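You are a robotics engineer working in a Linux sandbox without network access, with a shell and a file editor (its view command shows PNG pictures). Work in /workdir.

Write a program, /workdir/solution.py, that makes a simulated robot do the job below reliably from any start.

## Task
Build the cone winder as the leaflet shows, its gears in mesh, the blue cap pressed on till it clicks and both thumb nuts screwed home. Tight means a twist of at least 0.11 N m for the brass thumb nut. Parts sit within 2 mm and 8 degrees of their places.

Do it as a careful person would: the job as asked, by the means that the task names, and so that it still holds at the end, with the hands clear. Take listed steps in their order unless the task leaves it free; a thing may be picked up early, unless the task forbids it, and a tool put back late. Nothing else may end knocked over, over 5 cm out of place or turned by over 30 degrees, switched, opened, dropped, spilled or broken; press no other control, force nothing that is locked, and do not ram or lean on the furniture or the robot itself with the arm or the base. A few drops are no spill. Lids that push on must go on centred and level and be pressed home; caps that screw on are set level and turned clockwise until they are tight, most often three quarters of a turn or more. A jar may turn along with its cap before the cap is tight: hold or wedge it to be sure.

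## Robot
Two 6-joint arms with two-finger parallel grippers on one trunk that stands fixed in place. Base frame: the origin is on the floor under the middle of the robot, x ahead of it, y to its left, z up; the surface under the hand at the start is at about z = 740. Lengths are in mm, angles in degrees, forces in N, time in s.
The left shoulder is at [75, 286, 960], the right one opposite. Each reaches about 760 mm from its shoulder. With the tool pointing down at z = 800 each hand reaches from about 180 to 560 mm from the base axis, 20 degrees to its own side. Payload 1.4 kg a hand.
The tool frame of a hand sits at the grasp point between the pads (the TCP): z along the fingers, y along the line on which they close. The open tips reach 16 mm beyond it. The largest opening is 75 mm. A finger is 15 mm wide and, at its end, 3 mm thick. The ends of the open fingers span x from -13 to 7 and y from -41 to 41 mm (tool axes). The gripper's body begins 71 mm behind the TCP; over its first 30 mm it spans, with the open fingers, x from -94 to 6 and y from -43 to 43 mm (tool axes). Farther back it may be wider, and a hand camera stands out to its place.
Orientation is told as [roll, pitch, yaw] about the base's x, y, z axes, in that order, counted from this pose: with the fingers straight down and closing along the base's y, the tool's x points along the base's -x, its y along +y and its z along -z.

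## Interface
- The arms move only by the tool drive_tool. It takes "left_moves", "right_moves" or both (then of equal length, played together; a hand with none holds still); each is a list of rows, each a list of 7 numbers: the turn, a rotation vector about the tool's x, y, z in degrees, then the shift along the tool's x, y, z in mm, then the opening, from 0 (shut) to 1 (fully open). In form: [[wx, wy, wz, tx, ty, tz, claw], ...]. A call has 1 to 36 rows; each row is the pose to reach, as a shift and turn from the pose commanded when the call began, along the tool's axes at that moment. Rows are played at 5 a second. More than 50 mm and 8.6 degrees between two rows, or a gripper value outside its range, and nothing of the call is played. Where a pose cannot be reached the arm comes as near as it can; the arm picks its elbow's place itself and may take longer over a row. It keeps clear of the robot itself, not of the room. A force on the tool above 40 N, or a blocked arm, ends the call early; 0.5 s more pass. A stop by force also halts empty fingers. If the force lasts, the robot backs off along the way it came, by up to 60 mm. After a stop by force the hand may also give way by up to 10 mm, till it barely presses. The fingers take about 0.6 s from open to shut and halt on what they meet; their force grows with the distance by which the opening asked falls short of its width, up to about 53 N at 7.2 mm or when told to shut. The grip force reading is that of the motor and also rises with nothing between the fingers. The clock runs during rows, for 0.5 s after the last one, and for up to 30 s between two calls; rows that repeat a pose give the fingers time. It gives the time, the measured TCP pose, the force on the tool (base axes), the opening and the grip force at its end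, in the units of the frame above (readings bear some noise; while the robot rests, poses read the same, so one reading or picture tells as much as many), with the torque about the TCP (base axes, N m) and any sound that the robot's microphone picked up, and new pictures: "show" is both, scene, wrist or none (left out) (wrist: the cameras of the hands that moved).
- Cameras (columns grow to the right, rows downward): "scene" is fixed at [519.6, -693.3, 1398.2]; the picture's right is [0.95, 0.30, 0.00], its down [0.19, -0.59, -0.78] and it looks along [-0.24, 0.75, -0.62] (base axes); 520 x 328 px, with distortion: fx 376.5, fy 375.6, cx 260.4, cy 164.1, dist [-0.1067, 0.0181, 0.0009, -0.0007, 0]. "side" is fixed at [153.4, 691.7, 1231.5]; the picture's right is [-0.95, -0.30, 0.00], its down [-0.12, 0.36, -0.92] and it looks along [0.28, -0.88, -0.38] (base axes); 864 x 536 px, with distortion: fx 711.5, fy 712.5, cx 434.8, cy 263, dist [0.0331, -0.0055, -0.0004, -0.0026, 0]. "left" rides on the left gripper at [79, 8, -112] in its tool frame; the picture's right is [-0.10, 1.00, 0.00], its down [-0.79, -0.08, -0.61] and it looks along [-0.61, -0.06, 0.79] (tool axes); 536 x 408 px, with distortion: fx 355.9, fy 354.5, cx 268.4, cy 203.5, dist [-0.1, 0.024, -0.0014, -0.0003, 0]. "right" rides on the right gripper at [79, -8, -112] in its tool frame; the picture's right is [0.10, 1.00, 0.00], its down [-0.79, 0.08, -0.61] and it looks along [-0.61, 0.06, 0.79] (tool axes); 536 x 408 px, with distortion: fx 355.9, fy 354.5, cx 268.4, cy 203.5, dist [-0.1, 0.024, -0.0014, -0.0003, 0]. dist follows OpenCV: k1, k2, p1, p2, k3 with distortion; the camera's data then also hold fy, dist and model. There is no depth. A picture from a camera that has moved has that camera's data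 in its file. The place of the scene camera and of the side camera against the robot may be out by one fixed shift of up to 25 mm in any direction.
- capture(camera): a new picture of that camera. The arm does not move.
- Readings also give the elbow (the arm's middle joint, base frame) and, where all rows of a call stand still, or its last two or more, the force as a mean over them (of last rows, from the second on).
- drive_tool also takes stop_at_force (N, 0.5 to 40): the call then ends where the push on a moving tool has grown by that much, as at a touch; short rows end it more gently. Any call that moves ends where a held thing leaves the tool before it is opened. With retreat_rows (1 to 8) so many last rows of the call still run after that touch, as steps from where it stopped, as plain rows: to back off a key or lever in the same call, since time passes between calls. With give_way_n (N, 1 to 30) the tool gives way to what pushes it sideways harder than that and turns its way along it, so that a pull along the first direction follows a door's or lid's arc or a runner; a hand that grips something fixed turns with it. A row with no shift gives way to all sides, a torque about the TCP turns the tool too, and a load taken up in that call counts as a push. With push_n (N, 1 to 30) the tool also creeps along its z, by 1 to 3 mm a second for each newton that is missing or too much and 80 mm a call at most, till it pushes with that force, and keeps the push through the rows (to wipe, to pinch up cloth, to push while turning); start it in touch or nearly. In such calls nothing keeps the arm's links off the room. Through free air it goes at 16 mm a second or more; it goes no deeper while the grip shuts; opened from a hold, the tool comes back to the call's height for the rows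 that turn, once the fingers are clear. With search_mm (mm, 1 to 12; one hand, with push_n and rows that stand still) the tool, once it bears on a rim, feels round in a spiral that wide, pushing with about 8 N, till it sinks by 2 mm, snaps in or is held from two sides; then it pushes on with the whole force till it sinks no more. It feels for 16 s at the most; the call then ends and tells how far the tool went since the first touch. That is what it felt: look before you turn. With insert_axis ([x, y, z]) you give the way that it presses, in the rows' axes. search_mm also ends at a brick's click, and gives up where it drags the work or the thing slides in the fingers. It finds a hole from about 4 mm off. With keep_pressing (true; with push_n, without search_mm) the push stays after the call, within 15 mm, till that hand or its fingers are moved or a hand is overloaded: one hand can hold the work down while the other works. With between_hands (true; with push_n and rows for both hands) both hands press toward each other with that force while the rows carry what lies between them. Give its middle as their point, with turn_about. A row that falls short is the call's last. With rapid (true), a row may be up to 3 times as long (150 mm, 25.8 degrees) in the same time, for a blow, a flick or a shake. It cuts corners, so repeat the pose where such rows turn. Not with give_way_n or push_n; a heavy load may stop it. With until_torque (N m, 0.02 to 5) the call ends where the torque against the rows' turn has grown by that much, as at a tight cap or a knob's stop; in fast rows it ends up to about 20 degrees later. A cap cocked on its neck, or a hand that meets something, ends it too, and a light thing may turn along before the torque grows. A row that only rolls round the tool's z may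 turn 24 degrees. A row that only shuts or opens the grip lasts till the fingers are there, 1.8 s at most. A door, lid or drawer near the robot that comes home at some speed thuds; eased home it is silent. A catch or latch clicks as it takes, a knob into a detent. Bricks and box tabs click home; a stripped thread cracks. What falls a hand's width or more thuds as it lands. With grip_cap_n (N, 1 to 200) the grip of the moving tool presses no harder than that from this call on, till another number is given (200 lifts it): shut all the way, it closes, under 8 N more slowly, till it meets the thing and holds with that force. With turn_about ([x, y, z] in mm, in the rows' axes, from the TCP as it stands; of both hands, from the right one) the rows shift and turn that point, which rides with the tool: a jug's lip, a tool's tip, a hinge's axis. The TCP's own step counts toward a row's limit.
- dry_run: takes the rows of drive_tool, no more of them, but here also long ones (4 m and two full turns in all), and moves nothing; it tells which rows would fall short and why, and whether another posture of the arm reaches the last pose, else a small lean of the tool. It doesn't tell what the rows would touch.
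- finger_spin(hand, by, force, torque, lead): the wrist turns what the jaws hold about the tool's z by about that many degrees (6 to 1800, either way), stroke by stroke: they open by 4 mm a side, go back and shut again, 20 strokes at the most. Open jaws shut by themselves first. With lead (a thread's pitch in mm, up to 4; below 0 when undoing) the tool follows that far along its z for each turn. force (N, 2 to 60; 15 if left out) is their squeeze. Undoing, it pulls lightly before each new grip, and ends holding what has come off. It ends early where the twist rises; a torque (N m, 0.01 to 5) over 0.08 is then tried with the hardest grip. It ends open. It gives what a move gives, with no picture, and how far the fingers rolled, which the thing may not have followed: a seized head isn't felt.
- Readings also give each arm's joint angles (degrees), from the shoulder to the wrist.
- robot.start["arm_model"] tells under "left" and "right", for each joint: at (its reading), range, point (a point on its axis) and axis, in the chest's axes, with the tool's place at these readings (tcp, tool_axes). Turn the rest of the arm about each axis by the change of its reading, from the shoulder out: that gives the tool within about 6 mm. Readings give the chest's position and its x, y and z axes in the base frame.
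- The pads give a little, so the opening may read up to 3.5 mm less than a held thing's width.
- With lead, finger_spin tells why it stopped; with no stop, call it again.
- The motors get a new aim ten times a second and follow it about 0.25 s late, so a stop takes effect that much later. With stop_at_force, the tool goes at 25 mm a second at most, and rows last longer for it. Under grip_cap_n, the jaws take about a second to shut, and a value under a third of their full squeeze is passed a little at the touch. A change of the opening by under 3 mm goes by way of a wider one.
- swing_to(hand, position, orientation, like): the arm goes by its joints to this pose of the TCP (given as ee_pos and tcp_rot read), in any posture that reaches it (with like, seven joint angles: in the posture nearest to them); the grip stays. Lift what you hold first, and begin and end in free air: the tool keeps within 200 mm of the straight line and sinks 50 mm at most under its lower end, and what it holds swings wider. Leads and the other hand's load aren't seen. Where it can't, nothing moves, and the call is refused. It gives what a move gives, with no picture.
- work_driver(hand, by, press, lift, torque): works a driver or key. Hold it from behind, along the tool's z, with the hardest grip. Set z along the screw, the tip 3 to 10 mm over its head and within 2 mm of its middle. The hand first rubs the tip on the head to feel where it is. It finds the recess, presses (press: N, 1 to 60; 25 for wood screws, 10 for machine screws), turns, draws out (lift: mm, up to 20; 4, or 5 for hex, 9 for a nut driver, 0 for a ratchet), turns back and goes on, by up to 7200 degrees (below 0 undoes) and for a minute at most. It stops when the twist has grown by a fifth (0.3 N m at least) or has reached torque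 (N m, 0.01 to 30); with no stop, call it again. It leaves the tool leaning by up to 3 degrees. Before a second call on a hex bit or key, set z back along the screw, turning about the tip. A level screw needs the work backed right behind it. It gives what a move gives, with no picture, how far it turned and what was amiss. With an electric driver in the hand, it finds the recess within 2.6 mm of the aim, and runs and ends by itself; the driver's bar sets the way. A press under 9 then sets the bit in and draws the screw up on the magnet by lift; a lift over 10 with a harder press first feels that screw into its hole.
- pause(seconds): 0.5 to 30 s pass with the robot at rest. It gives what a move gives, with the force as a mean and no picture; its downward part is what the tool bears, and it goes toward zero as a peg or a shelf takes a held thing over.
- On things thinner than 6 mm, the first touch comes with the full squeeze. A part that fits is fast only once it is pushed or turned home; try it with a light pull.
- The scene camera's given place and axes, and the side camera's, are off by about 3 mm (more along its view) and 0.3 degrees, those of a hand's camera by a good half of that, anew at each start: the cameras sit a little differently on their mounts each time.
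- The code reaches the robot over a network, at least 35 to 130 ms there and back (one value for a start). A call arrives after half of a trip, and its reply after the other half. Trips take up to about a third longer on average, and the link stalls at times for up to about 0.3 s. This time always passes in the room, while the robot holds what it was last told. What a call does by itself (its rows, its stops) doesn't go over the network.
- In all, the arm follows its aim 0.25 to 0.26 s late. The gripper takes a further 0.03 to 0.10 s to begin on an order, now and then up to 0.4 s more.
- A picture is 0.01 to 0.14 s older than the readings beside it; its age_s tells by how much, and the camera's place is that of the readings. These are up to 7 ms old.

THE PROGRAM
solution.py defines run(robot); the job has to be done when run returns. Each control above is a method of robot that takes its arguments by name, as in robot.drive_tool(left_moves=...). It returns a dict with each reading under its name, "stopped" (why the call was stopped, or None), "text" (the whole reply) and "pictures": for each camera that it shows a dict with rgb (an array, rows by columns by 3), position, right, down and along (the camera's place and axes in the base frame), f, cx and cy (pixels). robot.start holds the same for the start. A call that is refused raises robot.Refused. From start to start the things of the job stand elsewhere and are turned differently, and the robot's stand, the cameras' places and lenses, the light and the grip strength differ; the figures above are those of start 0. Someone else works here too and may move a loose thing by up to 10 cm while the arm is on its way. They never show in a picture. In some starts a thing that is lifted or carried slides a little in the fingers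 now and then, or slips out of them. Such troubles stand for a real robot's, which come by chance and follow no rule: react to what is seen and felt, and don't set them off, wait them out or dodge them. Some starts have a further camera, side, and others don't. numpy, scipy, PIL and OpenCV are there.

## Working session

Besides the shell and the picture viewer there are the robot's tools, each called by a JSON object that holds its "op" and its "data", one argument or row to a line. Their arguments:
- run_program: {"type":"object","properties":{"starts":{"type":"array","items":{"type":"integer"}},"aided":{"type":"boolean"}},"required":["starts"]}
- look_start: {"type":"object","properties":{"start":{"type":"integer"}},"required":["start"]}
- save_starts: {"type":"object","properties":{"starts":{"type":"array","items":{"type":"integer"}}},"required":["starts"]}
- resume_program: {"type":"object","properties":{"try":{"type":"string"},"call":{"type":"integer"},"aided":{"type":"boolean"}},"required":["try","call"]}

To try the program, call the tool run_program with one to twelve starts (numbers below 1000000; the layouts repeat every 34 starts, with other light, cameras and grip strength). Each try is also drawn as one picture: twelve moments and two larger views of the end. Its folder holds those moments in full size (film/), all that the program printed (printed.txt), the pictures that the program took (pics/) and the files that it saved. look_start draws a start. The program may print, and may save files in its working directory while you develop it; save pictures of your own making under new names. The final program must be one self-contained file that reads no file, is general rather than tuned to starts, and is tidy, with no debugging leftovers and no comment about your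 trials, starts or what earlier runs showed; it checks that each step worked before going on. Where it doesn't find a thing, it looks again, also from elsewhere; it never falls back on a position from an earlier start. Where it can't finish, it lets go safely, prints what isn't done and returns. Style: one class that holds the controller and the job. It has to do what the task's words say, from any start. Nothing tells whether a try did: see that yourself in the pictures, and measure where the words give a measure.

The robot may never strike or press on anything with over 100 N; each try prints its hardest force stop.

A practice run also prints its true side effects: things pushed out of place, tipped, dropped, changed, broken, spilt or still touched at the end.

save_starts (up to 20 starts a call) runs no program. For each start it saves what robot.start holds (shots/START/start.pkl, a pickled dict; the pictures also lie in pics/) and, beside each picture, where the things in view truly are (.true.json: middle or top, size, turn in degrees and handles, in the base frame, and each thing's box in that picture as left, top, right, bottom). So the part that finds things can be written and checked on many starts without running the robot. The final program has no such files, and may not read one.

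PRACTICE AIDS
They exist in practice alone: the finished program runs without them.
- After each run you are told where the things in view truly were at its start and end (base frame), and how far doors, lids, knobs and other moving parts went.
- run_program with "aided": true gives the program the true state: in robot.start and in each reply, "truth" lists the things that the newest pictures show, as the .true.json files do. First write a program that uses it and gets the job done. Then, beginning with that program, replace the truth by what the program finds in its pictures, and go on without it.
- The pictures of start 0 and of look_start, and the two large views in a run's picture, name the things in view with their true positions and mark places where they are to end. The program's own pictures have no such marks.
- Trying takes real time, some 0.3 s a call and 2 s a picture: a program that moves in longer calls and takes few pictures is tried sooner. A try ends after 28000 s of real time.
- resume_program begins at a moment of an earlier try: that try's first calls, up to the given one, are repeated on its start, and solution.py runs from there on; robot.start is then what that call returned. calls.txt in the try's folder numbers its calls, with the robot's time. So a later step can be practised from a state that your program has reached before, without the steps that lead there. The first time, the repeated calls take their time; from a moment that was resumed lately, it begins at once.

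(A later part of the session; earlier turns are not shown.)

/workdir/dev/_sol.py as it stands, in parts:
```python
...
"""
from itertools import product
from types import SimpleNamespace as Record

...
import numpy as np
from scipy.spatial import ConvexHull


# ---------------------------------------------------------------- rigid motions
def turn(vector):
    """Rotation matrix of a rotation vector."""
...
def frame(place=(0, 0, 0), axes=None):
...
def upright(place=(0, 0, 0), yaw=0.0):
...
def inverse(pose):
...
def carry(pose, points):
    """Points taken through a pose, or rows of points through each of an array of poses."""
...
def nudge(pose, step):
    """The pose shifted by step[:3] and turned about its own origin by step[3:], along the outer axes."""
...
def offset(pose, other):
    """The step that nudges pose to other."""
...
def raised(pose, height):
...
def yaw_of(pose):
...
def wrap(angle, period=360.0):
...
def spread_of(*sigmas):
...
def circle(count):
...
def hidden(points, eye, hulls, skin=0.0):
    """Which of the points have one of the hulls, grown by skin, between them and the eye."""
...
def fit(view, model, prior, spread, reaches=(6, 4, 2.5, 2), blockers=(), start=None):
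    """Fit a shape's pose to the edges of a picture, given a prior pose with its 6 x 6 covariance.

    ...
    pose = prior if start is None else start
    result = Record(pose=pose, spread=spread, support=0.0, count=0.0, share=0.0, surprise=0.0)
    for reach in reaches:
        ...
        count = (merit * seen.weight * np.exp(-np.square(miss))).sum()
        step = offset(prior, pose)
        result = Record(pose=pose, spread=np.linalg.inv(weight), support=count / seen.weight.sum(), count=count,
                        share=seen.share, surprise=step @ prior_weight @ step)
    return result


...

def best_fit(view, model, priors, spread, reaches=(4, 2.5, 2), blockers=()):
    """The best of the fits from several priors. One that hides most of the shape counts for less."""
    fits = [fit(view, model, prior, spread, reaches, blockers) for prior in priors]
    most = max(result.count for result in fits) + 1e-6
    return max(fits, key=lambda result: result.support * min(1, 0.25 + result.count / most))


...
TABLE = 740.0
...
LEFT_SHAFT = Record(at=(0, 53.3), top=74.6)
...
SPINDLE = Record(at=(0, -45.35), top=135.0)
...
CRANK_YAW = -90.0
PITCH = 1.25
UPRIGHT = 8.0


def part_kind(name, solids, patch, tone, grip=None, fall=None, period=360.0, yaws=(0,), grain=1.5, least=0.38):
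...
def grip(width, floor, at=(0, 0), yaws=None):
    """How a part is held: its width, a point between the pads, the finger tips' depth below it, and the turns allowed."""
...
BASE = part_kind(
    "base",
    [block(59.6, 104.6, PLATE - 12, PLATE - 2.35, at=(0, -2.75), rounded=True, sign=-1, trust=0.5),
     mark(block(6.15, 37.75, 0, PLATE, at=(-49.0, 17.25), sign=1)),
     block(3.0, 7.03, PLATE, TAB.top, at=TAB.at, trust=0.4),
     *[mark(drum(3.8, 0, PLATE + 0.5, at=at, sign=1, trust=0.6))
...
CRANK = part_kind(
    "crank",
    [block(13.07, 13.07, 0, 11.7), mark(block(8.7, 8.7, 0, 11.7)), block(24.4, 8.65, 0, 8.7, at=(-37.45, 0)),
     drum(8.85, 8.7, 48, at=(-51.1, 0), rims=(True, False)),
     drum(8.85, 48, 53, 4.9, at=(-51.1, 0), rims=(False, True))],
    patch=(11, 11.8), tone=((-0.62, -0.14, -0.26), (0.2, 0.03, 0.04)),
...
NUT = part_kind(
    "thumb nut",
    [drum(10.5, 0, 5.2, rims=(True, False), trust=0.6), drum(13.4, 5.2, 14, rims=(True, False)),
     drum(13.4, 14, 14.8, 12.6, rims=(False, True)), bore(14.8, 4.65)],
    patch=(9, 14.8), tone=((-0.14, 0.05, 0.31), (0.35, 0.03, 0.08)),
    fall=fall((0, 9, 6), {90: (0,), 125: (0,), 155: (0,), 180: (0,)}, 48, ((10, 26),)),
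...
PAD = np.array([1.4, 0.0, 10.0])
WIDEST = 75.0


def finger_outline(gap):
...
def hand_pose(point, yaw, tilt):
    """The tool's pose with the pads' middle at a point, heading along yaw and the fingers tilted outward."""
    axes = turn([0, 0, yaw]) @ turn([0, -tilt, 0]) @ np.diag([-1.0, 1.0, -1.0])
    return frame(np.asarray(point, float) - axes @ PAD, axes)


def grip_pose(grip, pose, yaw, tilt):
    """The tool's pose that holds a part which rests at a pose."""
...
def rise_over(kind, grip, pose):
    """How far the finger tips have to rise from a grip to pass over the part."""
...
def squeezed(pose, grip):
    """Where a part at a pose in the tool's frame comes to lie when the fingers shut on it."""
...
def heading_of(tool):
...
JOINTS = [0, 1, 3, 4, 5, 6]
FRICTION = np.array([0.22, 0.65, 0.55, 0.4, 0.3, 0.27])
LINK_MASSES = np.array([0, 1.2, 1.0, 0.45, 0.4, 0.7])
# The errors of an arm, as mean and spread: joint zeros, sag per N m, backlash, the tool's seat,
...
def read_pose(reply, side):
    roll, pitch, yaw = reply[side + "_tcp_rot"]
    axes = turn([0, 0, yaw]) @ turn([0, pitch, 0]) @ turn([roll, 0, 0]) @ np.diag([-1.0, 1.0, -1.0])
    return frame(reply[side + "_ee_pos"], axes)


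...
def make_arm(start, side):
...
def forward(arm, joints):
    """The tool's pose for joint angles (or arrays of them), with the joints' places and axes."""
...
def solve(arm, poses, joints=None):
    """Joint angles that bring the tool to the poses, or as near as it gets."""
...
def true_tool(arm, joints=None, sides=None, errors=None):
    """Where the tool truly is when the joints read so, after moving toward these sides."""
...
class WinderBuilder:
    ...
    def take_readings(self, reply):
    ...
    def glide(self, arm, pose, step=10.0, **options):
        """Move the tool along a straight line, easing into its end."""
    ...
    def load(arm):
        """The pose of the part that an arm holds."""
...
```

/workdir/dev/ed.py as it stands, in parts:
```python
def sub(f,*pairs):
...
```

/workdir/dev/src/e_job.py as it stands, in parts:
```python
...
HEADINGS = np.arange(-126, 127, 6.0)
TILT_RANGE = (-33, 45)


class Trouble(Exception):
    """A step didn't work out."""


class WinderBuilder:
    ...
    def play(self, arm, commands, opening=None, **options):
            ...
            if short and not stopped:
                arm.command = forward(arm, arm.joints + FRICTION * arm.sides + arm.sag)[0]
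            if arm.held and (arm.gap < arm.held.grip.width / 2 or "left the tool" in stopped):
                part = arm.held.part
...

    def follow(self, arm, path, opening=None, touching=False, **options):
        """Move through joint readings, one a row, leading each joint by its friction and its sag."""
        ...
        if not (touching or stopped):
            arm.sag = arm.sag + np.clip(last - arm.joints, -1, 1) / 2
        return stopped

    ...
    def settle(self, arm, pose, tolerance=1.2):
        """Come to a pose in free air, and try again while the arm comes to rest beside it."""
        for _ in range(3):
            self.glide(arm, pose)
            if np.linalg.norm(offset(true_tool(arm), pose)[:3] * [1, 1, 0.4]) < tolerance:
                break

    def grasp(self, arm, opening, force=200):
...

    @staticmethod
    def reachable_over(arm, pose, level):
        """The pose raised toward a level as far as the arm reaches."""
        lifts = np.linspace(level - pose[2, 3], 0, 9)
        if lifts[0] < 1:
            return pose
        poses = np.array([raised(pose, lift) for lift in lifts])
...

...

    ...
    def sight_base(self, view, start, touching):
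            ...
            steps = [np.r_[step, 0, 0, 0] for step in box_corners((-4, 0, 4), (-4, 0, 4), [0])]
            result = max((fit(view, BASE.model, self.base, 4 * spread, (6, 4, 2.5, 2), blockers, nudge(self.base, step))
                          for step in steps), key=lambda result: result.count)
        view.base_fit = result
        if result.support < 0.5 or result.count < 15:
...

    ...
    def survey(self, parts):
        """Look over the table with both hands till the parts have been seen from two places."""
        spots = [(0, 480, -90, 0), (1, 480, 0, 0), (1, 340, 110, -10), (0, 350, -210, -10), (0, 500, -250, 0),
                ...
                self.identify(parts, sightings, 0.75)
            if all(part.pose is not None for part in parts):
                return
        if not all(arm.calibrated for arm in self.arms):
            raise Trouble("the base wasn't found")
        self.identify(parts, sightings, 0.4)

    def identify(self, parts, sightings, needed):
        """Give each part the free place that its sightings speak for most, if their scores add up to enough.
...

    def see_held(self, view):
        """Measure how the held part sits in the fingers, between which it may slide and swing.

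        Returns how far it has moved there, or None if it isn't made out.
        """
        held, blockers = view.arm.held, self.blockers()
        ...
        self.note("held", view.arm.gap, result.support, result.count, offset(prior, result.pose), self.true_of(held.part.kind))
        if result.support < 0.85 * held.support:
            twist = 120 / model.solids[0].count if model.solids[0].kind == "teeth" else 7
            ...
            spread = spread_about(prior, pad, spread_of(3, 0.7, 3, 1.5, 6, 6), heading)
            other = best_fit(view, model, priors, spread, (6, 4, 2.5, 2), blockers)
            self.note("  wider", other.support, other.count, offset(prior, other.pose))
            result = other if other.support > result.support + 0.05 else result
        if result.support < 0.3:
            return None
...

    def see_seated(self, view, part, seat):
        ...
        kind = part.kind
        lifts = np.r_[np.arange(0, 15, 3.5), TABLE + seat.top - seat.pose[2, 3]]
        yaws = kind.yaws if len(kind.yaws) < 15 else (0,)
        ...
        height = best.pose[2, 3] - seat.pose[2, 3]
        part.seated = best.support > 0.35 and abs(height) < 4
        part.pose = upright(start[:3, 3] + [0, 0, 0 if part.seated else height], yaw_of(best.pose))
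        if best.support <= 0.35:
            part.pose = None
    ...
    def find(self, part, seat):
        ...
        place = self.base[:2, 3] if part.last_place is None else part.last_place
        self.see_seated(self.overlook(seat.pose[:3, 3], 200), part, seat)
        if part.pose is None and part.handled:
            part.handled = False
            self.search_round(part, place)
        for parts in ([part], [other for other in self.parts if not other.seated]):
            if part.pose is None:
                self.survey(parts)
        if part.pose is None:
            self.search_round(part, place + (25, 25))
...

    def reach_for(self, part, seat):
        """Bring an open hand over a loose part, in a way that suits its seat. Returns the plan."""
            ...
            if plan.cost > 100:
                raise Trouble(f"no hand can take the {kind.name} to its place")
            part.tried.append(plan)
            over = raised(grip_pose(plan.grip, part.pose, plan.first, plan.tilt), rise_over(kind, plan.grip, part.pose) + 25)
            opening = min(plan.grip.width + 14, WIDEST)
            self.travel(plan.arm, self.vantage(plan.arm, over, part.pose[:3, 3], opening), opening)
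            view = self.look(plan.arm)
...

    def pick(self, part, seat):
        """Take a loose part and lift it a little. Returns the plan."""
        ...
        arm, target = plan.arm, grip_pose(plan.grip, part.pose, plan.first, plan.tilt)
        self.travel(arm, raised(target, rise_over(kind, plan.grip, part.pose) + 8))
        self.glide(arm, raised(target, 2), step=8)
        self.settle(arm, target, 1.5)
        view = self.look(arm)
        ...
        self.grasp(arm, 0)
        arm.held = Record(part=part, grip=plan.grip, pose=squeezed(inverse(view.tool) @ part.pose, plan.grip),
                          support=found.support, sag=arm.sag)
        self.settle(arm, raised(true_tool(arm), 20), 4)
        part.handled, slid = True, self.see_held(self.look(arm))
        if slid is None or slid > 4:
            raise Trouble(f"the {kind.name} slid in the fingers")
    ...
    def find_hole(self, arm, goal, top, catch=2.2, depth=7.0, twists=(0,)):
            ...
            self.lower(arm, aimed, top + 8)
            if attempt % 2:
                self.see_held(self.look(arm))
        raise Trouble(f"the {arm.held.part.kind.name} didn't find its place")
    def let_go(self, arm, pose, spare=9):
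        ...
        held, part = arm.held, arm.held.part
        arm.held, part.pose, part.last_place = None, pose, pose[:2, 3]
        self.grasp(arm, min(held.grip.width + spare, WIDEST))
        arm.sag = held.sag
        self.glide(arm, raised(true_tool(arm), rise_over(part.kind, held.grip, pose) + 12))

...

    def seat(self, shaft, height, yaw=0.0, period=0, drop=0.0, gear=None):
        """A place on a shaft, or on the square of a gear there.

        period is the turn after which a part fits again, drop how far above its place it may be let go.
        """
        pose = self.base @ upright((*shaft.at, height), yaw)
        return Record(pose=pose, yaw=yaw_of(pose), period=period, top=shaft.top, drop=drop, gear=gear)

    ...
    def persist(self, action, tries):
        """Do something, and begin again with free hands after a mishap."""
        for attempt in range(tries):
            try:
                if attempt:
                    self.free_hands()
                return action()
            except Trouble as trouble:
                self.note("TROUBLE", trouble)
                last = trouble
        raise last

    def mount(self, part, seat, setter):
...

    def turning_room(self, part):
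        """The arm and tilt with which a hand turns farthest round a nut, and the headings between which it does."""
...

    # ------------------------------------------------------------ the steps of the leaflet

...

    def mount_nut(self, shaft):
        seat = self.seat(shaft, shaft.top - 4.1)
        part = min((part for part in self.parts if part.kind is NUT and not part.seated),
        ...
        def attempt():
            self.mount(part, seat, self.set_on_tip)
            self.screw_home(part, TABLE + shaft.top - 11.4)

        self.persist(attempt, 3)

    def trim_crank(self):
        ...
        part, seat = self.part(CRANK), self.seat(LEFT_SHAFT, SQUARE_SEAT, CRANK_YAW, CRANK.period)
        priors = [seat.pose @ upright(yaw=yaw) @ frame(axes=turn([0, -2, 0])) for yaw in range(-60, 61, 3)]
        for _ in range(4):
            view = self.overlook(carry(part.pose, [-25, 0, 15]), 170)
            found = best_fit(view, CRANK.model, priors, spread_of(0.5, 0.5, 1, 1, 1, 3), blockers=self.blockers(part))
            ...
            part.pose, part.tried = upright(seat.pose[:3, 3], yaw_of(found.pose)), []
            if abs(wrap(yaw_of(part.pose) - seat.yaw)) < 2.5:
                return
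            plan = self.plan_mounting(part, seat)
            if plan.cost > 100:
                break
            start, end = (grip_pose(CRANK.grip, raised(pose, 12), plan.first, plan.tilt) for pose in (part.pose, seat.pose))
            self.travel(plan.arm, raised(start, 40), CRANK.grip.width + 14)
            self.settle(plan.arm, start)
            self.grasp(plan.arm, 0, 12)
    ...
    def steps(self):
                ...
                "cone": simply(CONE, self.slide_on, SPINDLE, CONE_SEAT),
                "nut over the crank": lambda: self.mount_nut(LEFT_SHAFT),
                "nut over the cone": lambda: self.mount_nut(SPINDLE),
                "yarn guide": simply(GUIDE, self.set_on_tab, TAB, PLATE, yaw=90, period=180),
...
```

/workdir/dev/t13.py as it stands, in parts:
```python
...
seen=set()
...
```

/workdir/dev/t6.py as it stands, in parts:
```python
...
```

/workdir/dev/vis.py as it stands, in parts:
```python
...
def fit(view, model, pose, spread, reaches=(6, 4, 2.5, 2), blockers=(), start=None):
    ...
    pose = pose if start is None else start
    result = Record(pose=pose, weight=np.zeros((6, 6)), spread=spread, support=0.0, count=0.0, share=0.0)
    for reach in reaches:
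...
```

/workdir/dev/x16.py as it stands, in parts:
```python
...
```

```bash
cd /workdir/dev; cat > t19.py <<'E'
from drops import *
import sys,glob,re
np.set_printoptions(precision=1,suppress=True,linewidth=200)
A=[]
for d in sorted(glob.glob('/workdir/runs/033_*')):
    if d[-2:] in ('97','94','93','92','91','98'): continue
    S,L=pickle.load(open(d+'/log.pkl','rb'))
    arms={h:make_arm(S,h) for h in('left','right')}; cmd={h:read_pose(S,h) for h in arms}; B=[]
    for i,(n,kw,r) in enumerate(L):
        if n!='drive_tool': continue
        h='left' if 'left_moves' in kw else 'right'; row=kw[h+'_moves'][-1]
        cmd[h]=cmd[h]@frame(row[3:6],turn(row[:3]))
        if r['stopped']: cmd[h]=read_pose(r,h)
        if i+1<len(L) and L[i+1][0]=='capture':
            j=solve(arms[h],read_pose(r,h),np.array(r[h+'_joint angles'])[JOINTS]); B.append(solve(arms[h],cmd[h],j)-j)
    B=np.array(B); print(d[-3:],np.abs(B).max(0),np.percentile(np.abs(B),90,axis=0))
E
python t19.py
```

```text
100 [0.7 2.5 1.8 1.6 0.9 1.6] [0.3 1.2 1.1 0.7 0.7 0.6]
101 [0.6 2.5 1.8 1.2 1.1 1.2] [0.4 1.  1.  0.8 0.7 0.7]
t90 [0.4 2.4 1.9 1.2 1.  0.8] [0.3 1.2 1.2 0.8 0.6 0.6]
t95 [1.  2.2 2.5 1.1 1.  1.5] [0.2 1.1 1.1 0.8 0.7 0.6]
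t96 [0.6 2.  1.8 0.9 0.7 0.8] [0.4 1.2 1.1 0.7 0.5 0.5]
t99 [0.4 2.2 2.  1.4 0.9 0.8] [0.3 1.2 1.2 0.9 0.7 0.5]
```

```bash
cd /workdir/dev; cp -r src src_bak4; cat ed.py; cat > x19.py <<'E'
def experiment(w):
    arm = w.arms[0]
    r = w.robot
    def show(t):
        print(t, w.reply['time'], offset(read_pose(w.reply, 'right'), arm.command), w.reply['right_force'], [l for l in w.reply['text'].split('\n') if not l.startswith(('time', 'left_', 'right_', 'chest', 'left joints', 'right joints', 'truth'))])
    w.glide(arm, hand_pose((420, -250, 900), 20, 25)); show('moved')
    for trial in range(3):
        arm.command = nudge(arm.command, np.array([5, 0, 8, 0, 3, 2.]))
        w.glide(arm, hand_pose((440, -250, 900), 20 + 40 * trial, 25)); show('desync')
        pose = forward(arm, arm.joints + FRICTION * arm.sides)[0]
        m = pose[:3, :3] @ np.diag([-1.0, 1.0, -1.0])
        rot = np.degrees([np.arctan2(m[2, 1], m[2, 2]), -np.arcsin(m[2, 0]), np.arctan2(m[1, 0], m[0, 0])])
        print(w.reply['right_ee_pos'], w.reply['right_tcp_rot'], w.reply['right_joint angles'], pose[:3, 3], rot)
        w.take_readings(r.swing_to(hand='right', position=pose[:3, 3].tolist(), orientation=rot.tolist(), like=w.reply['right_joint angles']))
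        print(w.reply['right_ee_pos'], w.reply['right_tcp_rot'], w.reply['right_joint angles'])
        arm.command = pose; arm.sag = arm.sag * 0; show('swung')
        w.glide(arm, hand_pose((400, -250, 920), 0, 15)); show('after')
        w.glide(arm, hand_pose((420, -200, 880), 20, 25)); show('after')
E
python build.py x19.py
```

```text
def sub(f,*pairs):
    f='/workdir/dev/src/'+{'a':'a_geometry','b':'b_pictures','c':'c_models','d':'d_arms','e':'e_job'}[f]+'.py'
    s=open(f).read()
    for a,b in pairs:
        assert s.count(a)==1,(s.count(a),a)
        s=s.replace(a,b)
    open(f,'w').write(s)
```

{"op": "run_program", "data": {
  "starts": [90]
}}

```text
start 90: the program ran to its end; ended at 27 s after 13 calls; force stops 0; side effects: none; picture: runs/034_start90/film.png
truly, at the start (base frame, mm): large gear wheel middle [537.0, 163.0, 763.0], turned -90.0 degrees; brass gear wheel middle [529.0, -248.0, 749.0], turned -92.0 degrees; small gear wheel middle [446.0, -185.0, 762.0], turned -82.0 degrees; crank handle middle [426.0, 172.0, 766.0], turned -67.0 degrees; cone plate middle [278.0, -118.0, 746.0], turned -84.0 degrees; winding cone middle [282.0, -196.0, 770.0], turned -64.0 degrees; yarn guide middle [346.0, -283.0, 787.0], turned -97.0 degrees; brass thumb nut middle [254.0, 15.0, 747.0], turned -105.0 degrees; brass thumb nut middle [331.0, 18.0, 747.0], turned -76.0 degrees; blue cap middle [260.0, 159.0, 747.0], turned -106.0 degrees; black peg middle [380.0, 345.0, 761.0], turned -90.0 degrees; black peg middle [380.0, 305.0, 761.0], turned -90.0 degrees; black peg middle [420.0, 345.0, 761.0], turned -90.0 degrees; black peg middle [420.0, 305.0, 761.0], turned -90.0 degrees; black peg middle [380.0, 265.0, 761.0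], turned -90.0 degrees; black peg middle [460.0, 345.0, 761.0], turned -90.0 degrees
truly, at the end (base frame, mm): large gear wheel middle [537.0, 163.0, 763.0], turned -90.0 degrees; brass gear wheel middle [529.0, -248.0, 749.0], turned -92.0 degrees; small gear wheel middle [446.0, -185.0, 762.0], turned -82.0 degrees; crank handle middle [426.0, 172.0, 766.0], turned -67.0 degrees; cone plate middle [278.0, -118.0, 746.0], turned -84.0 degrees; winding cone middle [282.0, -196.0, 770.0], turned -64.0 degrees; yarn guide middle [346.0, -283.0, 787.0], turned -97.0 degrees; brass thumb nut middle [254.0, 15.0, 747.0], turned -105.0 degrees; brass thumb nut middle [331.0, 18.0, 747.0], turned -76.0 degrees; blue cap middle [260.0, 159.0, 747.0], turned -106.0 degrees; black peg middle [380.0, 345.0, 761.0], turned -90.0 degrees; black peg middle [380.0, 305.0, 761.0], turned -90.0 degrees; black peg middle [420.0, 345.0, 761.0], turned -90.0 degrees; black peg middle [420.0, 305.0, 761.0], turned -90.0 degrees; black peg middle [380.0, 265.0, 761.0], turned -90.0 degrees; black peg middle [460.0, 345.0, 761.0], turned -90.0 degrees
moved 4.0 [-1.8 -0.6 -5.3  0.3  0.6  0.3] [-0.2, 0.7, 0.7] []
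desync 5.3 [9.4 0.2 7.7 0.1 2.6 1.5] [-1.8, -0.1, 0.0] []
[430.8, -252.6, 901.4] [-0.7, -27.6, 18.9] [6.3, 9.9, 0.0, 113.7, 29.4, 84.9, -11.2] [ 431.7 -253.3  899.9] [ -0.4 -27.2  18.9]
[430.4, -252.9, 900.5] [-0.6, -27.4, 18.9] [6.2, 10.0, 0.0, 113.6, 29.5, 84.8, -11.2]
swung 6.1 [ 1.3 -0.4 -0.6  0.1  0.3  0.1] [-1.1, 0.5, 0.6] []
after 7.9 [ 1.3  0.6 -0.2 -0.3  0.2 -0.4] [-2.0, -0.7, 0.2] []
after 10.1 [-2.4  2.2 -6.6 -0.1  0.5  0.8] [-0.5, -0.8, 2.4] []
desync 12.3 [8.8 0.5 6.6 0.2 3.3 2.3] [-4.9, -0.3, -1.2] []
[432.4, -251.7, 901.9] [-3.2, -26.8, 59.5] [3.7, 13.8, 0.0, 107.5, 40.1, 70.1, -51.7] [ 433.4 -252.3  900.4] [ -2.7 -26.7  59.4]
[432.3, -252.1, 901.5] [-3.1, -26.7, 59.5] [3.7, 13.9, 0.0, 107.5, 40.1, 70.1, -51.8]
swung 13.0 [ 1.1 -0.2 -1.1  0.2  0.3  0.1] [-0.9, 0.6, 0.9] []
after 15.4 [ 1.1 -0.1 -0.2 -0.4  0.3 -0.4] [-3.3, -1.6, -1.6] []
after 17.6 [-2.   1.8 -6.3 -0.1  0.7  0.8] [0.6, -0.7, 0.8] []
desync 20.5 [ 9.7 -0.   6.3 -0.   3.4  2.3] [-2.1, 0.2, -0.7] []
[432.3, -252.7, 901.8] [-3.5, -24.6, 99.5] [2.7, 22.6, 0.0, 94.6, 62.2, 65.2, -96.0] [ 433.2 -254.1  900.2] [ -3.1 -24.6  99.3]
[432.6, -253.0, 901.7] [-3.5, -24.6, 99.6] [2.6, 22.6, 0.0, 94.6, 62.1, 65.2, -96.1]
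swung 21.3 [ 0.6 -1.1 -1.5 -0.   0.4 -0.1] [-1.7, 1.0, -0.5] []
after 24.6 [ 0.5  0.4  2.8 -0.  -0.2 -0.1] [1.3, -0.8, 0.0] []
after 26.8 [-2.   2.  -4.9  0.2  0.5  0.8] [1.1, 0.6, 1.0] []
```

```bash
cd /workdir/dev; grep -n "turning" ../runs/033_start94/log.txt | head; sed -n '/STEP nut over the cone/,$p' ../runs/033_start94/log.txt | cut -c1-200 | sed -n '8,24p'; cat n1.py
```

```text
163:[224 338/813] turning right 15.00 108.00 -30.00 108.00
218:[332 568/1253] turning right 5.00 60.00 -78.00 60.00
[323 556/1224] held 25.20 0.49 38.69 [ 0.3  0.5  0.3  0.5 -0.3 -0. ] T291,-13,766 y-95 t0 f759;465,-24,810 y-68 t0 f803
[323 556/1225]   wider 0.50 38.24 [ 0.6  0.9 -0.2  0.7 -0.5 -0.1]
[325 560/1236]   look 74 r [ 460.7 -115.4  910.2] h0.2 t10.0 base True 0.74 38 [-0.9 -0.6 -0.8 -0.1  0.1  0.1] sd [0.2 0.1 0.3]
[325 560/1236] held 25.20 0.75 57.32 [ 0.4  0.1 -0.5  0.1  0.1 -0. ] T467,-120,898 y-149 t1 f890;465,-24,810 y-68 t0 f803
[328 565/1245]   hole 0 0 [ 1.3 -0.2] [ 1.5 -0.3] 5.25
[329 566/1247]   lowered to 130.90 [ 1.1 -0.  -0.6 -0.  -0.4 -0.1] [-2.7, -0.7, -1.2] 25.20
[332 568/1252]   look 75 r [ 462.6 -116.4  921.5] h-0.2 t10.6 base True 0.70 34 [-0.  -0.4 -0.1 -0.   0.  -0. ] sd [0.2 0.2 0.3]
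[332 568/1252] seated thumb nut 0.59 49.81 [  0.2  -0.4  -0.1  -0.    0.  -53.9] T465,-123,878 y-150 t0 f870;465,-24,810 y-68 t0 f803
[332 568/1253] turning right 5.00 60.00 -78.00 60.00
[335 574/1261]   look 76 r [ 458.1 -116.9  887.1] h60.1 t4.5 base True 0.76 94 [0.1 0.  0.1 0.1 0.  0. ] sd [0.1 0.2 0.3]
[335 574/1261]   nut 0.55 [ 0.3 -0.6  6.8] 6.98 T465,-123,878 y-150 t0 f870;465,-24,810 y-68 t0 f803
[338 581/1275]   ROBOT ['heard: thud']
[340 586/1281]   look 77 r [ 457.7 -120.   888.3] h59.3 t4.1 base True 0.75 95 [-0.3 -0.1 -0.1  0.   0.   0. ] sd [0.1 0.2 0.3]
[340 586/1281]   nut 0.14 [ 0.4 -0.1  6.3] 6.50 T456,-47,780 y-151 t124 f761;465,-24,810 y-68 t0 f803
[341 588/1285] TROUBLE a thumb nut is gone from its shaft
[345 593/1292]   look 78 r [ 426.6 -120.4  973.6] h25.2 t9.8 base True 0.77 74 [ 0.4 -1.6 -0.5 -0.2 -0.  -0.1] sd [0.1 0.3 0.4]
[345 593/1292] seated thumb nut 0.17 10.79 [ 0.   0.1  0.2 -0.   0.   0. ] T456,-47,780 y-151 t124 f761;465,-24,810 y-68 t0 f803
from lib import *
import _sol,sys,glob,re,os
sys.modules['solution']=_sol
for d in sorted(glob.glob('/workdir/runs/033_*')):
    if not os.path.exists(d+'/ck_nut_over_the_crank.pkl'): continue
    st,L=pickle.load(open(d+'/log.pkl','rb')); lines=open(d+'/log.txt').read().split('\n')
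    T=[(int(re.match(r'\[(\d+)',l).group(1)),l.split()[3],l.split()[4:7]) for l in lines if '] turning' in l][:2]
    for (c0,side,info),shaft in zip(T,(LEFT_SHAFT,SPINDLE)):
        ck=d+'/ck_nut_over_the_crank.pkl'
        S=pickle.load(open(ck,'rb')); arm=[a for a in S['arms'] if a.side==side][0]; out=[]; prev=None; axis=carry(S['base'],[*shaft.at,0])
        for i in range(c0,min(c0+85,len(L))):
            n,kw,r=L[i]
            if n!='drive_tool' or side+'_moves' not in kw: continue
            j=solve(arm,read_pose(r,side),np.array(r[side+'_joint angles'])[JOINTS])
            if prev is not None: arm.sides=np.clip(arm.sides+(j-prev)/.2,-1,1)
            prev=j; p=carry(true_tool(arm,j),PAD)-axis; rows=kw[side+'_moves']
            out.append(('g' if len(rows)==1 and rows[0][6]==0 else 'o' if len(rows)==1 else 'S' if rows[0][6]==0 else 'b',p,np.array(r[side+'_force']),r[side+'_finger_gap']))
        k=[i for i,o in enumerate(out) if o[0]=='g']
        k=[i for i in k if i+3<len(out)]
        A=np.array([[out[i+m][1] for m in (-1,0,1,2)] for i in k]); A[...,2]-=A[:,:1,2]
        print(d[-3:],side[0],info,'first: before',A[0,0,:2].round(1),'end',A[0,2].round(1),'F',out[k[0]+1][2],'| later: before',A[1:,0,:2].mean(0).round(1),A[1:,0,:2].std(0).round(1),'grip',A[1:,1].mean(0).round(1),'end',A[1:,2].mean(0).round(1),'open',A[1:,3].mean(0).round(1),'gap',np.mean([out[i][3] for i in k]).round(1))
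```

```bash
cd /workdir/dev; python t16.py 033_start94 right 333 341; python t6.py 033_start94 right 333 341 | cut -c1-200; python - <<'E'
import pickle
L=pickle.load(open('/workdir/runs/033_start94/log.pkl','rb'))[1]
for i in range(333,340): print(i+1,L[i][2].get('right_finger_gap'),L[i][2].get('right_grip_force'),L[i][2].get('right_moment'))
E
python sheet.py 033_start94 75,76,77
```

```text
333 10 [-2.5  3.  -4.   0.1  0.4  0.1]   [-3.5, -1.7, -1.7] [-0.02, -0.05, -0.04]
334 4 [-1.5  2.9  4.3  0.6 -0.8 -0.1]   [4.5, 2.0, 0.7] [-0.03, 0.03, 0.0]
336 1 [-2.3  2.3  4.3  0.6 -0.4 -0.2]   [3.8, 0.9, 0.2] [-0.02, -0.02, 0.02]
337 19 [-6.2 -2.3 -1.6 -0.3  0.8 -1. ]   [4.2, 2.4, 3.3] [-0.07, 0.0, 0.02]
338 1 [-5.9 -2.8 -1.4 -0.3  0.8 -1.1]   [-0.7, -0.2, -0.8] [0.0, 0.0, 0.01]
339 19 [-3.1  3.1  5.5  0.8 -0.4  0.3]   [-1.0, -1.2, -1.6] [0.03, -0.07, -0.07]
341 1 [-2.9  2.3  4.7  0.7 -0.4  0.1]   [2.2, 1.1, -0.1] [0.01, 0.06, -0.04]
333 drive_tool 10 572.5 [465.8, -113.5, 918.8] [-2.4, -6.8, 59.5] [27.1, 43.4, 0.0, 57.9, 71.7, 88.4, -32.1] [-3.5, -1.7, -1.7] []
334 drive_tool 4 573.9 [463.8, -112.7, 890.5] [-2.3, -6.7, 59.9] [27.3, 43.3, 0.0, 64.5, 65.3, 88.4, -32.4] [4.5, 2.0, 0.7] []
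336 drive_tool 1 575.6 [464.6, -112.1, 890.5] [-2.6, -6.9, 60.1] [27.4, 43.1, 0.0, 64.8, 64.8, 88.5, -32.5] [3.8, 0.9, 0.2] []
337 drive_tool 19 580.0 [465.9, -114.6, 895.0] [4.4, -5.5, -78.7] [21.3, 35.7, 0.0, 76.4, 64.5, 96.1, 99.6] [4.2, 2.4, 3.3] []
338 drive_tool 1 581.4 [465.6, -114.1, 894.8] [4.4, -5.5, -78.6] [21.4, 35.7, 0.0, 76.4, 64.4, 96.1, 99.5] [-0.7, -0.2, -0.8] ['heard: thud']
339 drive_tool 19 585.8 [463.2, -115.9, 891.2] [-2.3, -6.3, 59.1] [27.0, 43.2, 0.0, 64.5, 65.7, 88.6, -31.8] [-1.0, -1.2, -1.6] []
341 drive_tool 1 588.5 [463.0, -115.1, 892.0] [-2.3, -6.4, 59.3] [27.1, 43.1, 0.0, 64.5, 65.7, 88.6, -32.0] [2.2, 1.1, -0.1] []
334 36.1 0.1 [-0.03, 0.03, 0.0]
335 None None None
336 25.7 15.1 [-0.02, -0.02, 0.02]
337 24.6 14.6 [-0.07, 0.0, 0.02]
338 35.6 0.0 [0.0, 0.0, 0.01]
339 35.6 0.1 [0.03, -0.07, -0.07]
340 None None None
```

View /workdir/view/t.png

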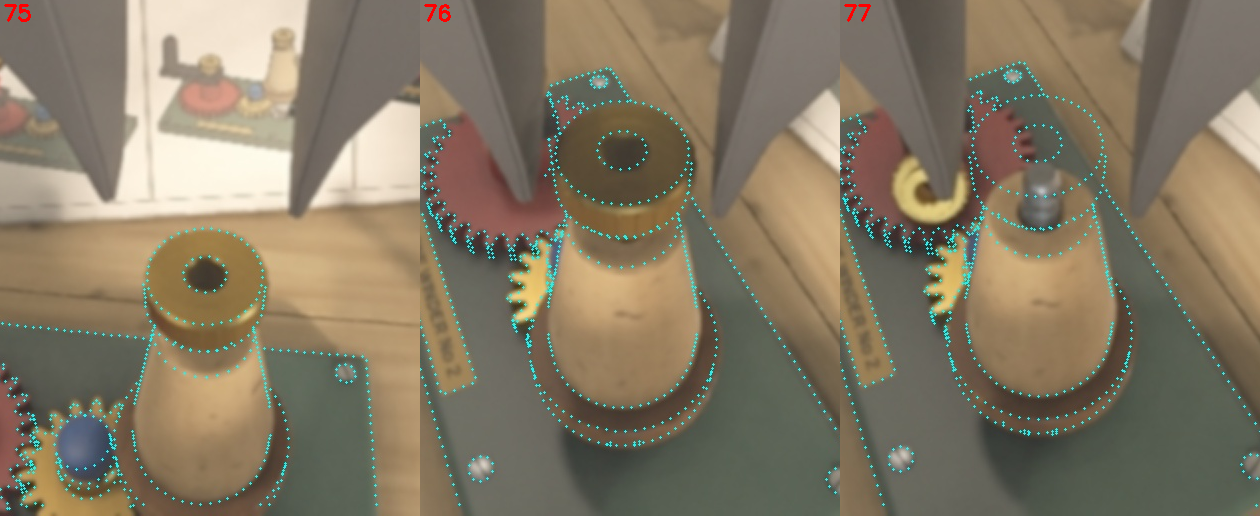

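```bash
cd /workdir/dev; cat > e4.py <<'E'
from ed import sub
sub('a',("from scipy.spatial import ConvexHull\n","from scipy.spatial import ConvexHull\nfrom scipy.spatial.transform import Rotation\n"))
sub('b',('''def best_fit(view, model, priors, spread, reaches=(4, 2.5, 2), blockers=()):
    """The best of the fits from several priors. One that hides most of the shape counts for less."""
    fits = [fit(view, model, prior, spread, reaches, blockers) for prior in priors]
    most = max(result.count for result in fits) + 1e-6
    return max(fits, key=lambda result: result.support * min(1, 0.25 + result.count / most))
''','''def best_of(fits, doubt=lambda result: 0.0):
    """The best of several fits. One that hides most of the shape counts for less."""
    most = max(result.count for result in fits) + 1e-6
    return max(fits, key=lambda result: result.support * min(1, 0.25 + result.count / most) - doubt(result))


def best_fit(view, model, priors, spread, reaches=(4, 2.5, 2), blockers=()):
    return best_of([fit(view, model, prior, spread, reaches, blockers) for prior in priors])
'''),
('''count=0.0, share=0.0, surprise=0.0)''','''count=0.0, share=0.0)'''),
('''        step = offset(prior, pose)
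        result = Record(pose=pose, spread=np.linalg.inv(weight), support=count / seen.weight.sum(), count=count,
                        share=seen.share, surprise=step @ prior_weight @ step)
''','''        result = Record(pose=pose, spread=np.linalg.inv(weight), support=count / seen.weight.sum(), count=count,
                        share=seen.share)
'''))
sub('c',('''PITCH = 1.25
''','''PITCH = 1.25
NUT_ON_TIP = 4.1
NUT_TRAVEL = 7.3
'''),
('''WIDEST = 75.0
''','''WIDEST = 75.0
FINGERS_DOWN = np.diag([-1.0, 1.0, -1.0])
'''),
('''turn([0, -tilt, 0]) @ np.diag([-1.0, 1.0, -1.0])''','''turn([0, -tilt, 0]) @ FINGERS_DOWN'''))
sub('d',('''    roll, pitch, yaw = reply[side + "_tcp_rot"]
    axes = turn([0, 0, yaw]) @ turn([0, pitch, 0]) @ turn([roll, 0, 0]) @ np.diag([-1.0, 1.0, -1.0])
    return frame(reply[side + "_ee_pos"], axes)
''','''    axes = Rotation.from_euler("xyz", reply[side + "_tcp_rot"], degrees=True).as_matrix()
    return frame(reply[side + "_ee_pos"], axes @ FINGERS_DOWN)
'''),
('''LINK_MASSES =''','''MOST_SAG = 2.5
LINK_MASSES ='''))
sub('e',('''    """A step didn't work out."""
''','''    """A step didn't work out. One that a new try is unlikely to mend uses up several tries."""

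    def __init__(self, text, tries=1):
        super().__init__(text)
        self.tries = tries
'''),
('''                arm.command = forward(arm, arm.joints + FRICTION * arm.sides + arm.sag)[0]
''','''                self.anchor(arm)
'''),
('''    def follow(self, arm, path,''','''    def anchor(self, arm):
        """Command the tool to where it stands, after a call that fell short has left the robot's aim unknown."""
        joints = np.clip(arm.joints + FRICTION * arm.sides + arm.sag, *(arm.limits + [2, -2]).T)
        arm.command = forward(arm, joints)[0]
        angles = Rotation.from_matrix(arm.command[:3, :3] @ FINGERS_DOWN).as_euler("xyz", degrees=True)
        with suppress(self.robot.Refused):
            self.robot.swing_to(hand=arm.side, position=arm.command[:3, 3].tolist(), orientation=angles.tolist(),
                                like=self.reply[arm.side + "_joint angles"])

    def follow(self, arm, path,'''),
('''            arm.sag = arm.sag + np.clip(last - arm.joints, -1, 1) / 2
''','''            behind = last - arm.joints
            most = 1 + np.maximum(-np.sign(behind) * arm.sag, 0)
            arm.sag = np.clip(arm.sag + np.clip(behind, -most, most) / 2, -MOST_SAG, MOST_SAG)
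'''),
('''        for _ in range(3):
            self.glide(arm, pose)
            if np.linalg.norm(offset(true_tool(arm), pose)[:3] * [1, 1, 0.4]) < tolerance:
                break
''','''        for _ in range(3):
            if np.linalg.norm(offset(true_tool(arm), pose) * [1, 1, 0.4, 0.4, 0.4, 0.4]) > tolerance:
                self.glide(arm, pose)
'''),
('''            result = max((fit(view, BASE.model, self.base, 4 * spread, (6, 4, 2.5, 2), blockers, nudge(self.base, step))
                          for step in steps), key=lambda result: result.count)
''','''            rough = max((fit(view, BASE.model, self.base, 4 * spread, (6, 4, 2.5, 2), blockers, nudge(self.base, step))
                         for step in steps), key=lambda result: result.count)
            result = fit(view, BASE.model, self.base, spread, (2, 2), blockers, rough.pose)
'''),
('''        """Look over the table with both hands till the parts have been seen from two places."""''',
 '''        """Look over the table with both hands till the parts have been seen from two places. Returns whether they were."""'''),
('''            if all(part.pose is not None for part in parts):
                return
''','''            if all(part.pose is not None for part in parts):
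                return True
'''),
('''        self.identify(parts, sightings, 0.4)
''','''        self.identify(parts, sightings, 0.4)
        return False
'''),
('''        Returns how far it has moved there, or None if it isn't made out.
        """''','''        Returns how far it has moved there, or None if it isn't made out.
        """'''),
('''            other = best_fit(view, model, priors, spread, (6, 4, 2.5, 2), blockers)
            self.note("  wider", other.support, other.count, offset(prior, other.pose))
            result = other if other.support > result.support + 0.05 else result
''','''            near, taken = result, view.tool @ held.taken
            result = best_of([near, *(fit(view, model, pose, spread, (6, 4, 2.5, 2), blockers) for pose in priors)],
                             lambda other: 0.05 * (other is not near) + np.linalg.norm(offset(taken, other.pose)[3:]) / 100)
            self.note("  wider", result.support, result.count, offset(prior, result.pose))
'''),
('''        lifts = np.r_[np.arange(0, 15, 3.5), TABLE + seat.top - seat.pose[2, 3]]''',
 '''        lifts = np.r_[np.arange(-seat.sinks, 15, 3.5), TABLE + seat.top - seat.pose[2, 3]]'''),
('''        part.seated = best.support > 0.35 and abs(height) < 4
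        part.pose = upright(start[:3, 3] + [0, 0, 0 if part.seated else height], yaw_of(best.pose))
''','''        part.seated = best.support > 0.35 and -4 - seat.sinks < height < 4
        height = np.clip(height, -seat.sinks, 0) if part.seated else height
        part.pose = upright(start[:3, 3] + [0, 0, height], yaw_of(best.pose))
'''),
('''        self.see_seated(self.overlook(seat.pose[:3, 3], 200), part, seat)
        if part.pose is None and part.handled:
            part.handled = False
            self.search_round(part, place)
        for parts in ([part], [other for other in self.parts if not other.seated]):
            if part.pose is None:
                self.survey(parts)
''','''        for height, tilt in ((200, 0), (150, 25)):
            if part.pose is None and part.handled:
                self.see_seated(self.overlook(seat.pose[:3, 3], height, tilt), part, seat)
        if part.pose is None and part.handled:
            self.search_round(part, place)
        for parts in ([part], [other for other in self.parts if not other.seated]):
            if part.pose is None and not self.survey(parts) and part.pose is not None:
                self.examine(part)
'''),
('''wasn't found")
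        if np''','''wasn't found", 6)
        if np'''),
('''to its place")
            part.tried''','''to its place", 4)
            part.tried'''),
('''            over = raised(grip_pose(plan.grip, part.pose, plan.first, plan.tilt), rise_over(kind, plan.grip, part.pose) + 25)
            opening = min(plan.grip.width + 14, WIDEST)
''','''            target = grip_pose(plan.grip, part.pose, plan.first, plan.tilt)
            over, opening = raised(target, rise_over(kind, plan.grip, part.pose) + 25), self.opening_at(target, part, plan.grip)
'''),
('''    def reach_for(self, part, seat):''','''    def opening_at(self, tool, part, grip):
        """The opening that leaves the fingers the most room, both to a part between them and to the things around."""
        return max((min(grip.width + spare, WIDEST) for spare in (14, 18, 22)),
                   key=lambda gap: min((gap - grip.width) / 2, self.clearance(tool[None], gap, but=part, floor=0)[0]))

    def reach_for(self, part, seat):'''),
('''        self.travel(arm, raised(target, rise_over(kind, plan.grip, part.pose) + 8))
        self.glide(arm, raised(target, 2), step=8)
''','''        over = raised(target, rise_over(kind, plan.grip, part.pose) + 8)
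        self.travel(arm, over)
        self.settle(arm, over, 2.5)
        part.handled = True
        self.glide(arm, raised(target, 2), step=8)
'''),
('''        arm.held = Record(part=part, grip=plan.grip, pose=squeezed(inverse(view.tool) @ part.pose, plan.grip),
                          support=found.support, sag=arm.sag)
        self.settle(arm, raised(true_tool(arm), 20), 4)
        part.handled, slid = True, self.see_held(self.look(arm))
''','''        self.hold(arm, part, plan.grip, squeezed(inverse(view.tool) @ part.pose, plan.grip), found.support)
        self.settle(arm, raised(true_tool(arm), 20), 4)
        slid = self.see_held(self.look(arm))
'''),
('''    def pick(self, part, seat):''','''    @staticmethod
    def hold(arm, part, grip, pose, support=0.5):
        """Count a part as held, at a pose in the tool's frame."""
        arm.held = Record(part=part, grip=grip, pose=pose, taken=pose, support=support, sag=arm.sag)

    def pick(self, part, seat):'''),
('''            if attempt % 2:
                self.see_held(self.look(arm))''','''            if attempt % 2:
                self.see_held(self.look(arm), thorough=attempt % 4 == 3)'''),
('''    def see_held(self, view):''','''    def see_held(self, view, thorough=False):'''),
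('''        if result.support < 0.85 * held.support:''','''        if thorough or result.support < 0.85 * held.support:'''),
('''        arm.held, part.pose, part.last_place = None, pose, pose[:2, 3]
        self.grasp(arm, min(held.grip.width + spare, WIDEST))
        arm.sag = held.sag
''','''        arm.held, arm.sag, part.pose, part.last_place = None, held.sag, pose, pose[:2, 3]
        self.grasp(arm, min(held.grip.width + spare, WIDEST))
'''),
('''period=0, drop=0.0, gear=None):''','''period=0, drop=0.0, sinks=0.0, gear=None):'''),
('''drop how far above its place it may be let go.
''','''drop how far above its place it may be let go,
        and sinks how far it is screwed down from there.
'''),
('''top=shaft.top, drop=drop, gear=gear)''','''top=shaft.top, drop=drop, sinks=sinks, gear=gear)'''),
('''        for attempt in range(tries):
            try:
                if attempt:
                    self.free_hands()
                return action()
            except Trouble as trouble:
                self.note("TROUBLE", trouble)
                last = trouble
        raise last
''','''        used = 0
        while True:
            try:
                if used:
                    self.free_hands()
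                return action()
            except Trouble as trouble:
                self.note("TROUBLE", trouble)
                used += trouble.tries
                if used >= tries:
                    raise
'''),
('''    def mount_nut(self, shaft):
        seat = self.seat(shaft, shaft.top - 4.1)''','''    def mount_nut(self, shaft, deeper):
        """Set a nut on a shaft and screw it home. deeper is how far the fingers may reach down beyond their usual grip."""
        seat = self.seat(shaft, shaft.top - NUT_ON_TIP, sinks=NUT_TRAVEL)'''),
('''            self.screw_home(part, TABLE + shaft.top - 11.4)

        self.persist(attempt, 3)''','''            self.screw_home(part, seat, self.turning_room(part, seat, deeper))

        self.persist(attempt, 4)'''),
('''self.mount_nut(LEFT_SHAFT)''','''self.mount_nut(LEFT_SHAFT, 0.0)'''),
('''self.mount_nut(SPINDLE)''','''self.mount_nut(SPINDLE, 3.5)'''),
('''for yaw in range(-60, 61, 3)]
        for _ in range(4):''','''for yaw in range(-60, 61, 3)]
        beyond = 0.0
        for _ in range(4):'''),
('''            if abs(wrap(yaw_of(part.pose) - seat.yaw)) < 2.5:
                return
''','''            missing = wrap(seat.yaw - yaw_of(part.pose))
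            if abs(missing) < 3.5:
                return
            beyond = beyond * (beyond * missing > 0) + np.clip(0.7 * missing, -4, 4)
'''),
('''            start, end = (grip_pose(CRANK.grip, raised(pose, 12), plan.first, plan.tilt) for pose in (part.pose, seat.pose))
''','''            start, end = (grip_pose(CRANK.grip, raised(pose, 12), plan.first, plan.tilt)
                          for pose in (part.pose, seat.pose @ upright(yaw=beyond)))
'''),
)
sub('a',("from itertools import product\n","from contextlib import suppress\nfrom itertools import product\n"))
f='/workdir/dev/src/e_job.py'; s=open(f).read()
a=s.index('    def turning_room('); b=s.index('    # ------------------------------------------------------------ the steps of the leaflet')
s=s[:a]+'''    def turning_room(self, part, seat, deeper):
        """How a hand turns farthest round a nut: its arm and tilt, its first and last heading, and one to watch from."""
        options = []
        for arm in self.arms:
            costs = np.maximum(self.awkwardness(arm, part, seat.pose, 20, NUT_SPARE),
                               self.awkwardness(arm, part, raised(seat.pose, -seat.sinks - deeper), 0, NUT_SPARE))
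            for tilt, cost in zip(TILTS, costs):
                options += [(min(HEADINGS[last] - HEADINGS[first], 138) / 10 - cost[first:last + 1].max() - tilt / 20,
                             arm, tilt, HEADINGS[last], HEADINGS[first])
                            for first in range(len(HEADINGS)) for last in range(first + 6, min(first + 24, len(HEADINGS)))]
        _, arm, tilt, first, last = max(options, key=lambda option: option[0])
        way = Record(arm=arm, part=part, tilt=tilt, first=first, last=last, deeper=deeper)
        headings = np.arange(first, last - 1, -6)
        eyes = np.array([self.round_nut(way, heading) @ arm.mount for heading in headings])[:, :3, 3]
        rim = carry(part.pose, np.c_[0.7 * NUT.grip.width * circle(8), np.full(8, NUT.height)])
        way.watch = headings[np.argmin(sum(hidden(eyes, point, self.blockers(part)) for point in rim))]
        self.note("turning", arm.side, tilt, first, last, way.watch)
        return way

    @staticmethod
    def round_nut(way, heading, lift=0.0):
        """The pose of the hand round a nut."""
        return grip_pose(NUT.grip, raised(way.part.pose, lift - way.deeper), heading, way.tilt)

    def swing(self, way, heading, lift=0.0, **options):
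        """Turn the hand round a nut to a heading. Returns whether the nut's twist ended that early."""
        start = heading_of(true_tool(way.arm))
        headings = np.linspace(start, heading, int(abs(heading - start) / 7.7) + 2)[1:]
        self.trace(way.arm, [self.round_nut(way, between_them, lift) for between_them in headings], **options)
        return bool(self.reply["stopped"])

    def swing_back(self, way, heading):
        """Turn the open hand round a nut to a heading, and bring its middle onto the nut's."""
        if abs(heading - heading_of(true_tool(way.arm))) > 4:
            self.swing(way, heading)
        self.settle(way.arm, self.round_nut(way, heading), 2.0)

    def stroke(self, way, seat, height, nearly_home):
        """Grip a nut, turn it as far as the hand can and let go. Returns whether it stood firm.

        High on its shaft the nut may still be loose: it is pressed down, and set back on the tip if it climbs off.
        """
        arm, part, loose = way.arm, way.part, height > seat.sinks - 2
        self.swing_back(way, way.first)
        self.grasp(arm, 0, 30 if nearly_home else 18)
        if arm.gap < NUT.grip.width / 2:
            part.pose, part.seated = None, False
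            raise Trouble("a thumb nut isn't between the fingers")
        gripped = inverse(true_tool(arm)) @ part.pose
        firm = self.swing(way, way.last, -8 if loose else -0.5, touching=True, **({"until_torque": 0.22} if nearly_home else {}))
        now = true_tool(arm) @ gripped
        self.note("  stroke", offset(part.pose, now)[:3], self.reply[arm.side + "_force"], arm.gap)
        if loose and now[2, 3] > part.pose[2, 3] + 2:
            self.hold(arm, part, NUT.grip, gripped)
            part.seated = False
            self.set_on_tip(arm, upright(seat.pose[:3, 3], yaw_of(now)), seat)
            arm.held, part.seated = None, True
        self.trace(arm, [self.round_nut(way, heading_of(true_tool(arm)))], opening=NUT.grip.width + NUT_SPARE,
                   touching=True, grip_cap_n=200)
        return firm

    def screw_home(self, part, seat, way):
        """Turn a nut stroke by stroke, and watch it sink, till it has stood firm at its home height more than once."""
        arm, home, lead = way.arm, seat.pose[2, 3] - seat.sinks, PITCH * (way.first - way.last) / 360
        firm, heights = 0, []
        self.travel(arm, self.round_nut(way, way.watch, 28), NUT.grip.width + NUT_SPARE)
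        while True:
            self.swing_back(way, way.watch)
            found = fit(self.look(arm), NUT.model, part.pose, spread_of(0.5, 0.5, 1.5, 0.3, 0.3, 1), (4, 3, 2),
                        self.blockers(part))
            part.pose = raised(part.pose, 0.6 * (found.pose - part.pose)[2, 3] * (found.support > 0.45))
            height = part.pose[2, 3] - home
            heights.append(height)
            self.note("  nut", found.support, offset(raised(part.pose, -height), found.pose)[:3], height, self.true_of(NUT))
            if height < 3.5 and firm >= (2 if height < 0.4 else 4):
                break
            if len(heights) > 10 and heights[-11] - height < 0.6:
                raise Trouble("a thumb nut doesn't go down its thread")
            firm = firm + 1 if self.stroke(way, seat, height, height < 2.2 or firm > 0) else 0
            part.pose = raised(part.pose, 0 if firm else -np.clip(height, 0, lead))
        self.glide(arm, raised(true_tool(arm), 28))

'''+s[b:]
s=s.replace("TILT_RANGE = (-33, 45)\n","TILT_RANGE = (-33, 45)\nNUT_SPARE = 18\n")
open(f,'w').write(s)
E
python e4.py && python build.py x16.py && python -c "
import sys; sys.path.insert(0,'/workdir'); import solution"; grep -n "surprise" src/*.py; cat build.py; cat t13.py
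```

```text
import glob,sys,re
def source(dev=None):
    s=''.join(open(f).read() for f in sorted(glob.glob('/workdir/dev/src/*.py')))
    if dev=='final':
        s=s.replace('    def note(self, *things):\n        pass\n\n','')
        s=''.join(l for l in s.splitlines(True) if not l.strip().startswith('self.note(') and 'view.base_fit' not in l)
        assert 'note' not in s and 'true_of' not in s
        compile(s,'solution.py','exec')
    elif dev: s+='\n\n'+open('/workdir/dev/hook.py').read()+'\n\n'+open('/workdir/dev/'+dev).read()
    return s
if __name__=='__main__':
    open('/workdir/solution.py','w').write(source(*sys.argv[1:]))
from t12 import *
import time
def job(s):
    w=world(s); out='%d %s'%(s,ORIGIN[s])
    def travel(arm,tool,op): 
        nonlocal out
        L=sys._getframe(1).f_locals; out+=' [%s h%d t%d z%d c%.1f]'%(arm.side[0],heading_of(tool),round(tilt_of(tool)),tool[2,3],min(o[0] for o in L['options']))
    w.travel=travel; w.look=lambda a:None
    for kind,seat in seats(w):
        if seat.gear if False else kind in (CRANK,CONE_PLATE):
            for t in (15,30): w.peer(w.part(LARGE_GEAR if kind is CRANK else SMALL_GEAR),t)
        part=[p for p in w.parts if p.kind is kind and not p.seated][0]
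        part.pose,part.seated=seat.pose,True
    part=w.part(CRANK); seat=w.seat(LEFT_SHAFT,SQUARE_SEAT,-90,360); part.pose=seat.pose@upright(yaw=8); p=w.plan_mounting(part,seat)
    return out+' trim %s t%d h%d c%.1f'%(p.arm.side[0],p.tilt,p.first,p.cost)
import sys
seen=set()
for s in range(34):
    if tuple(ORIGIN[s]) in seen: continue
    seen.add(tuple(ORIGIN[s])); t=time.time(); print(job(s),'%.1f'%(time.time()-t),flush=True)
```

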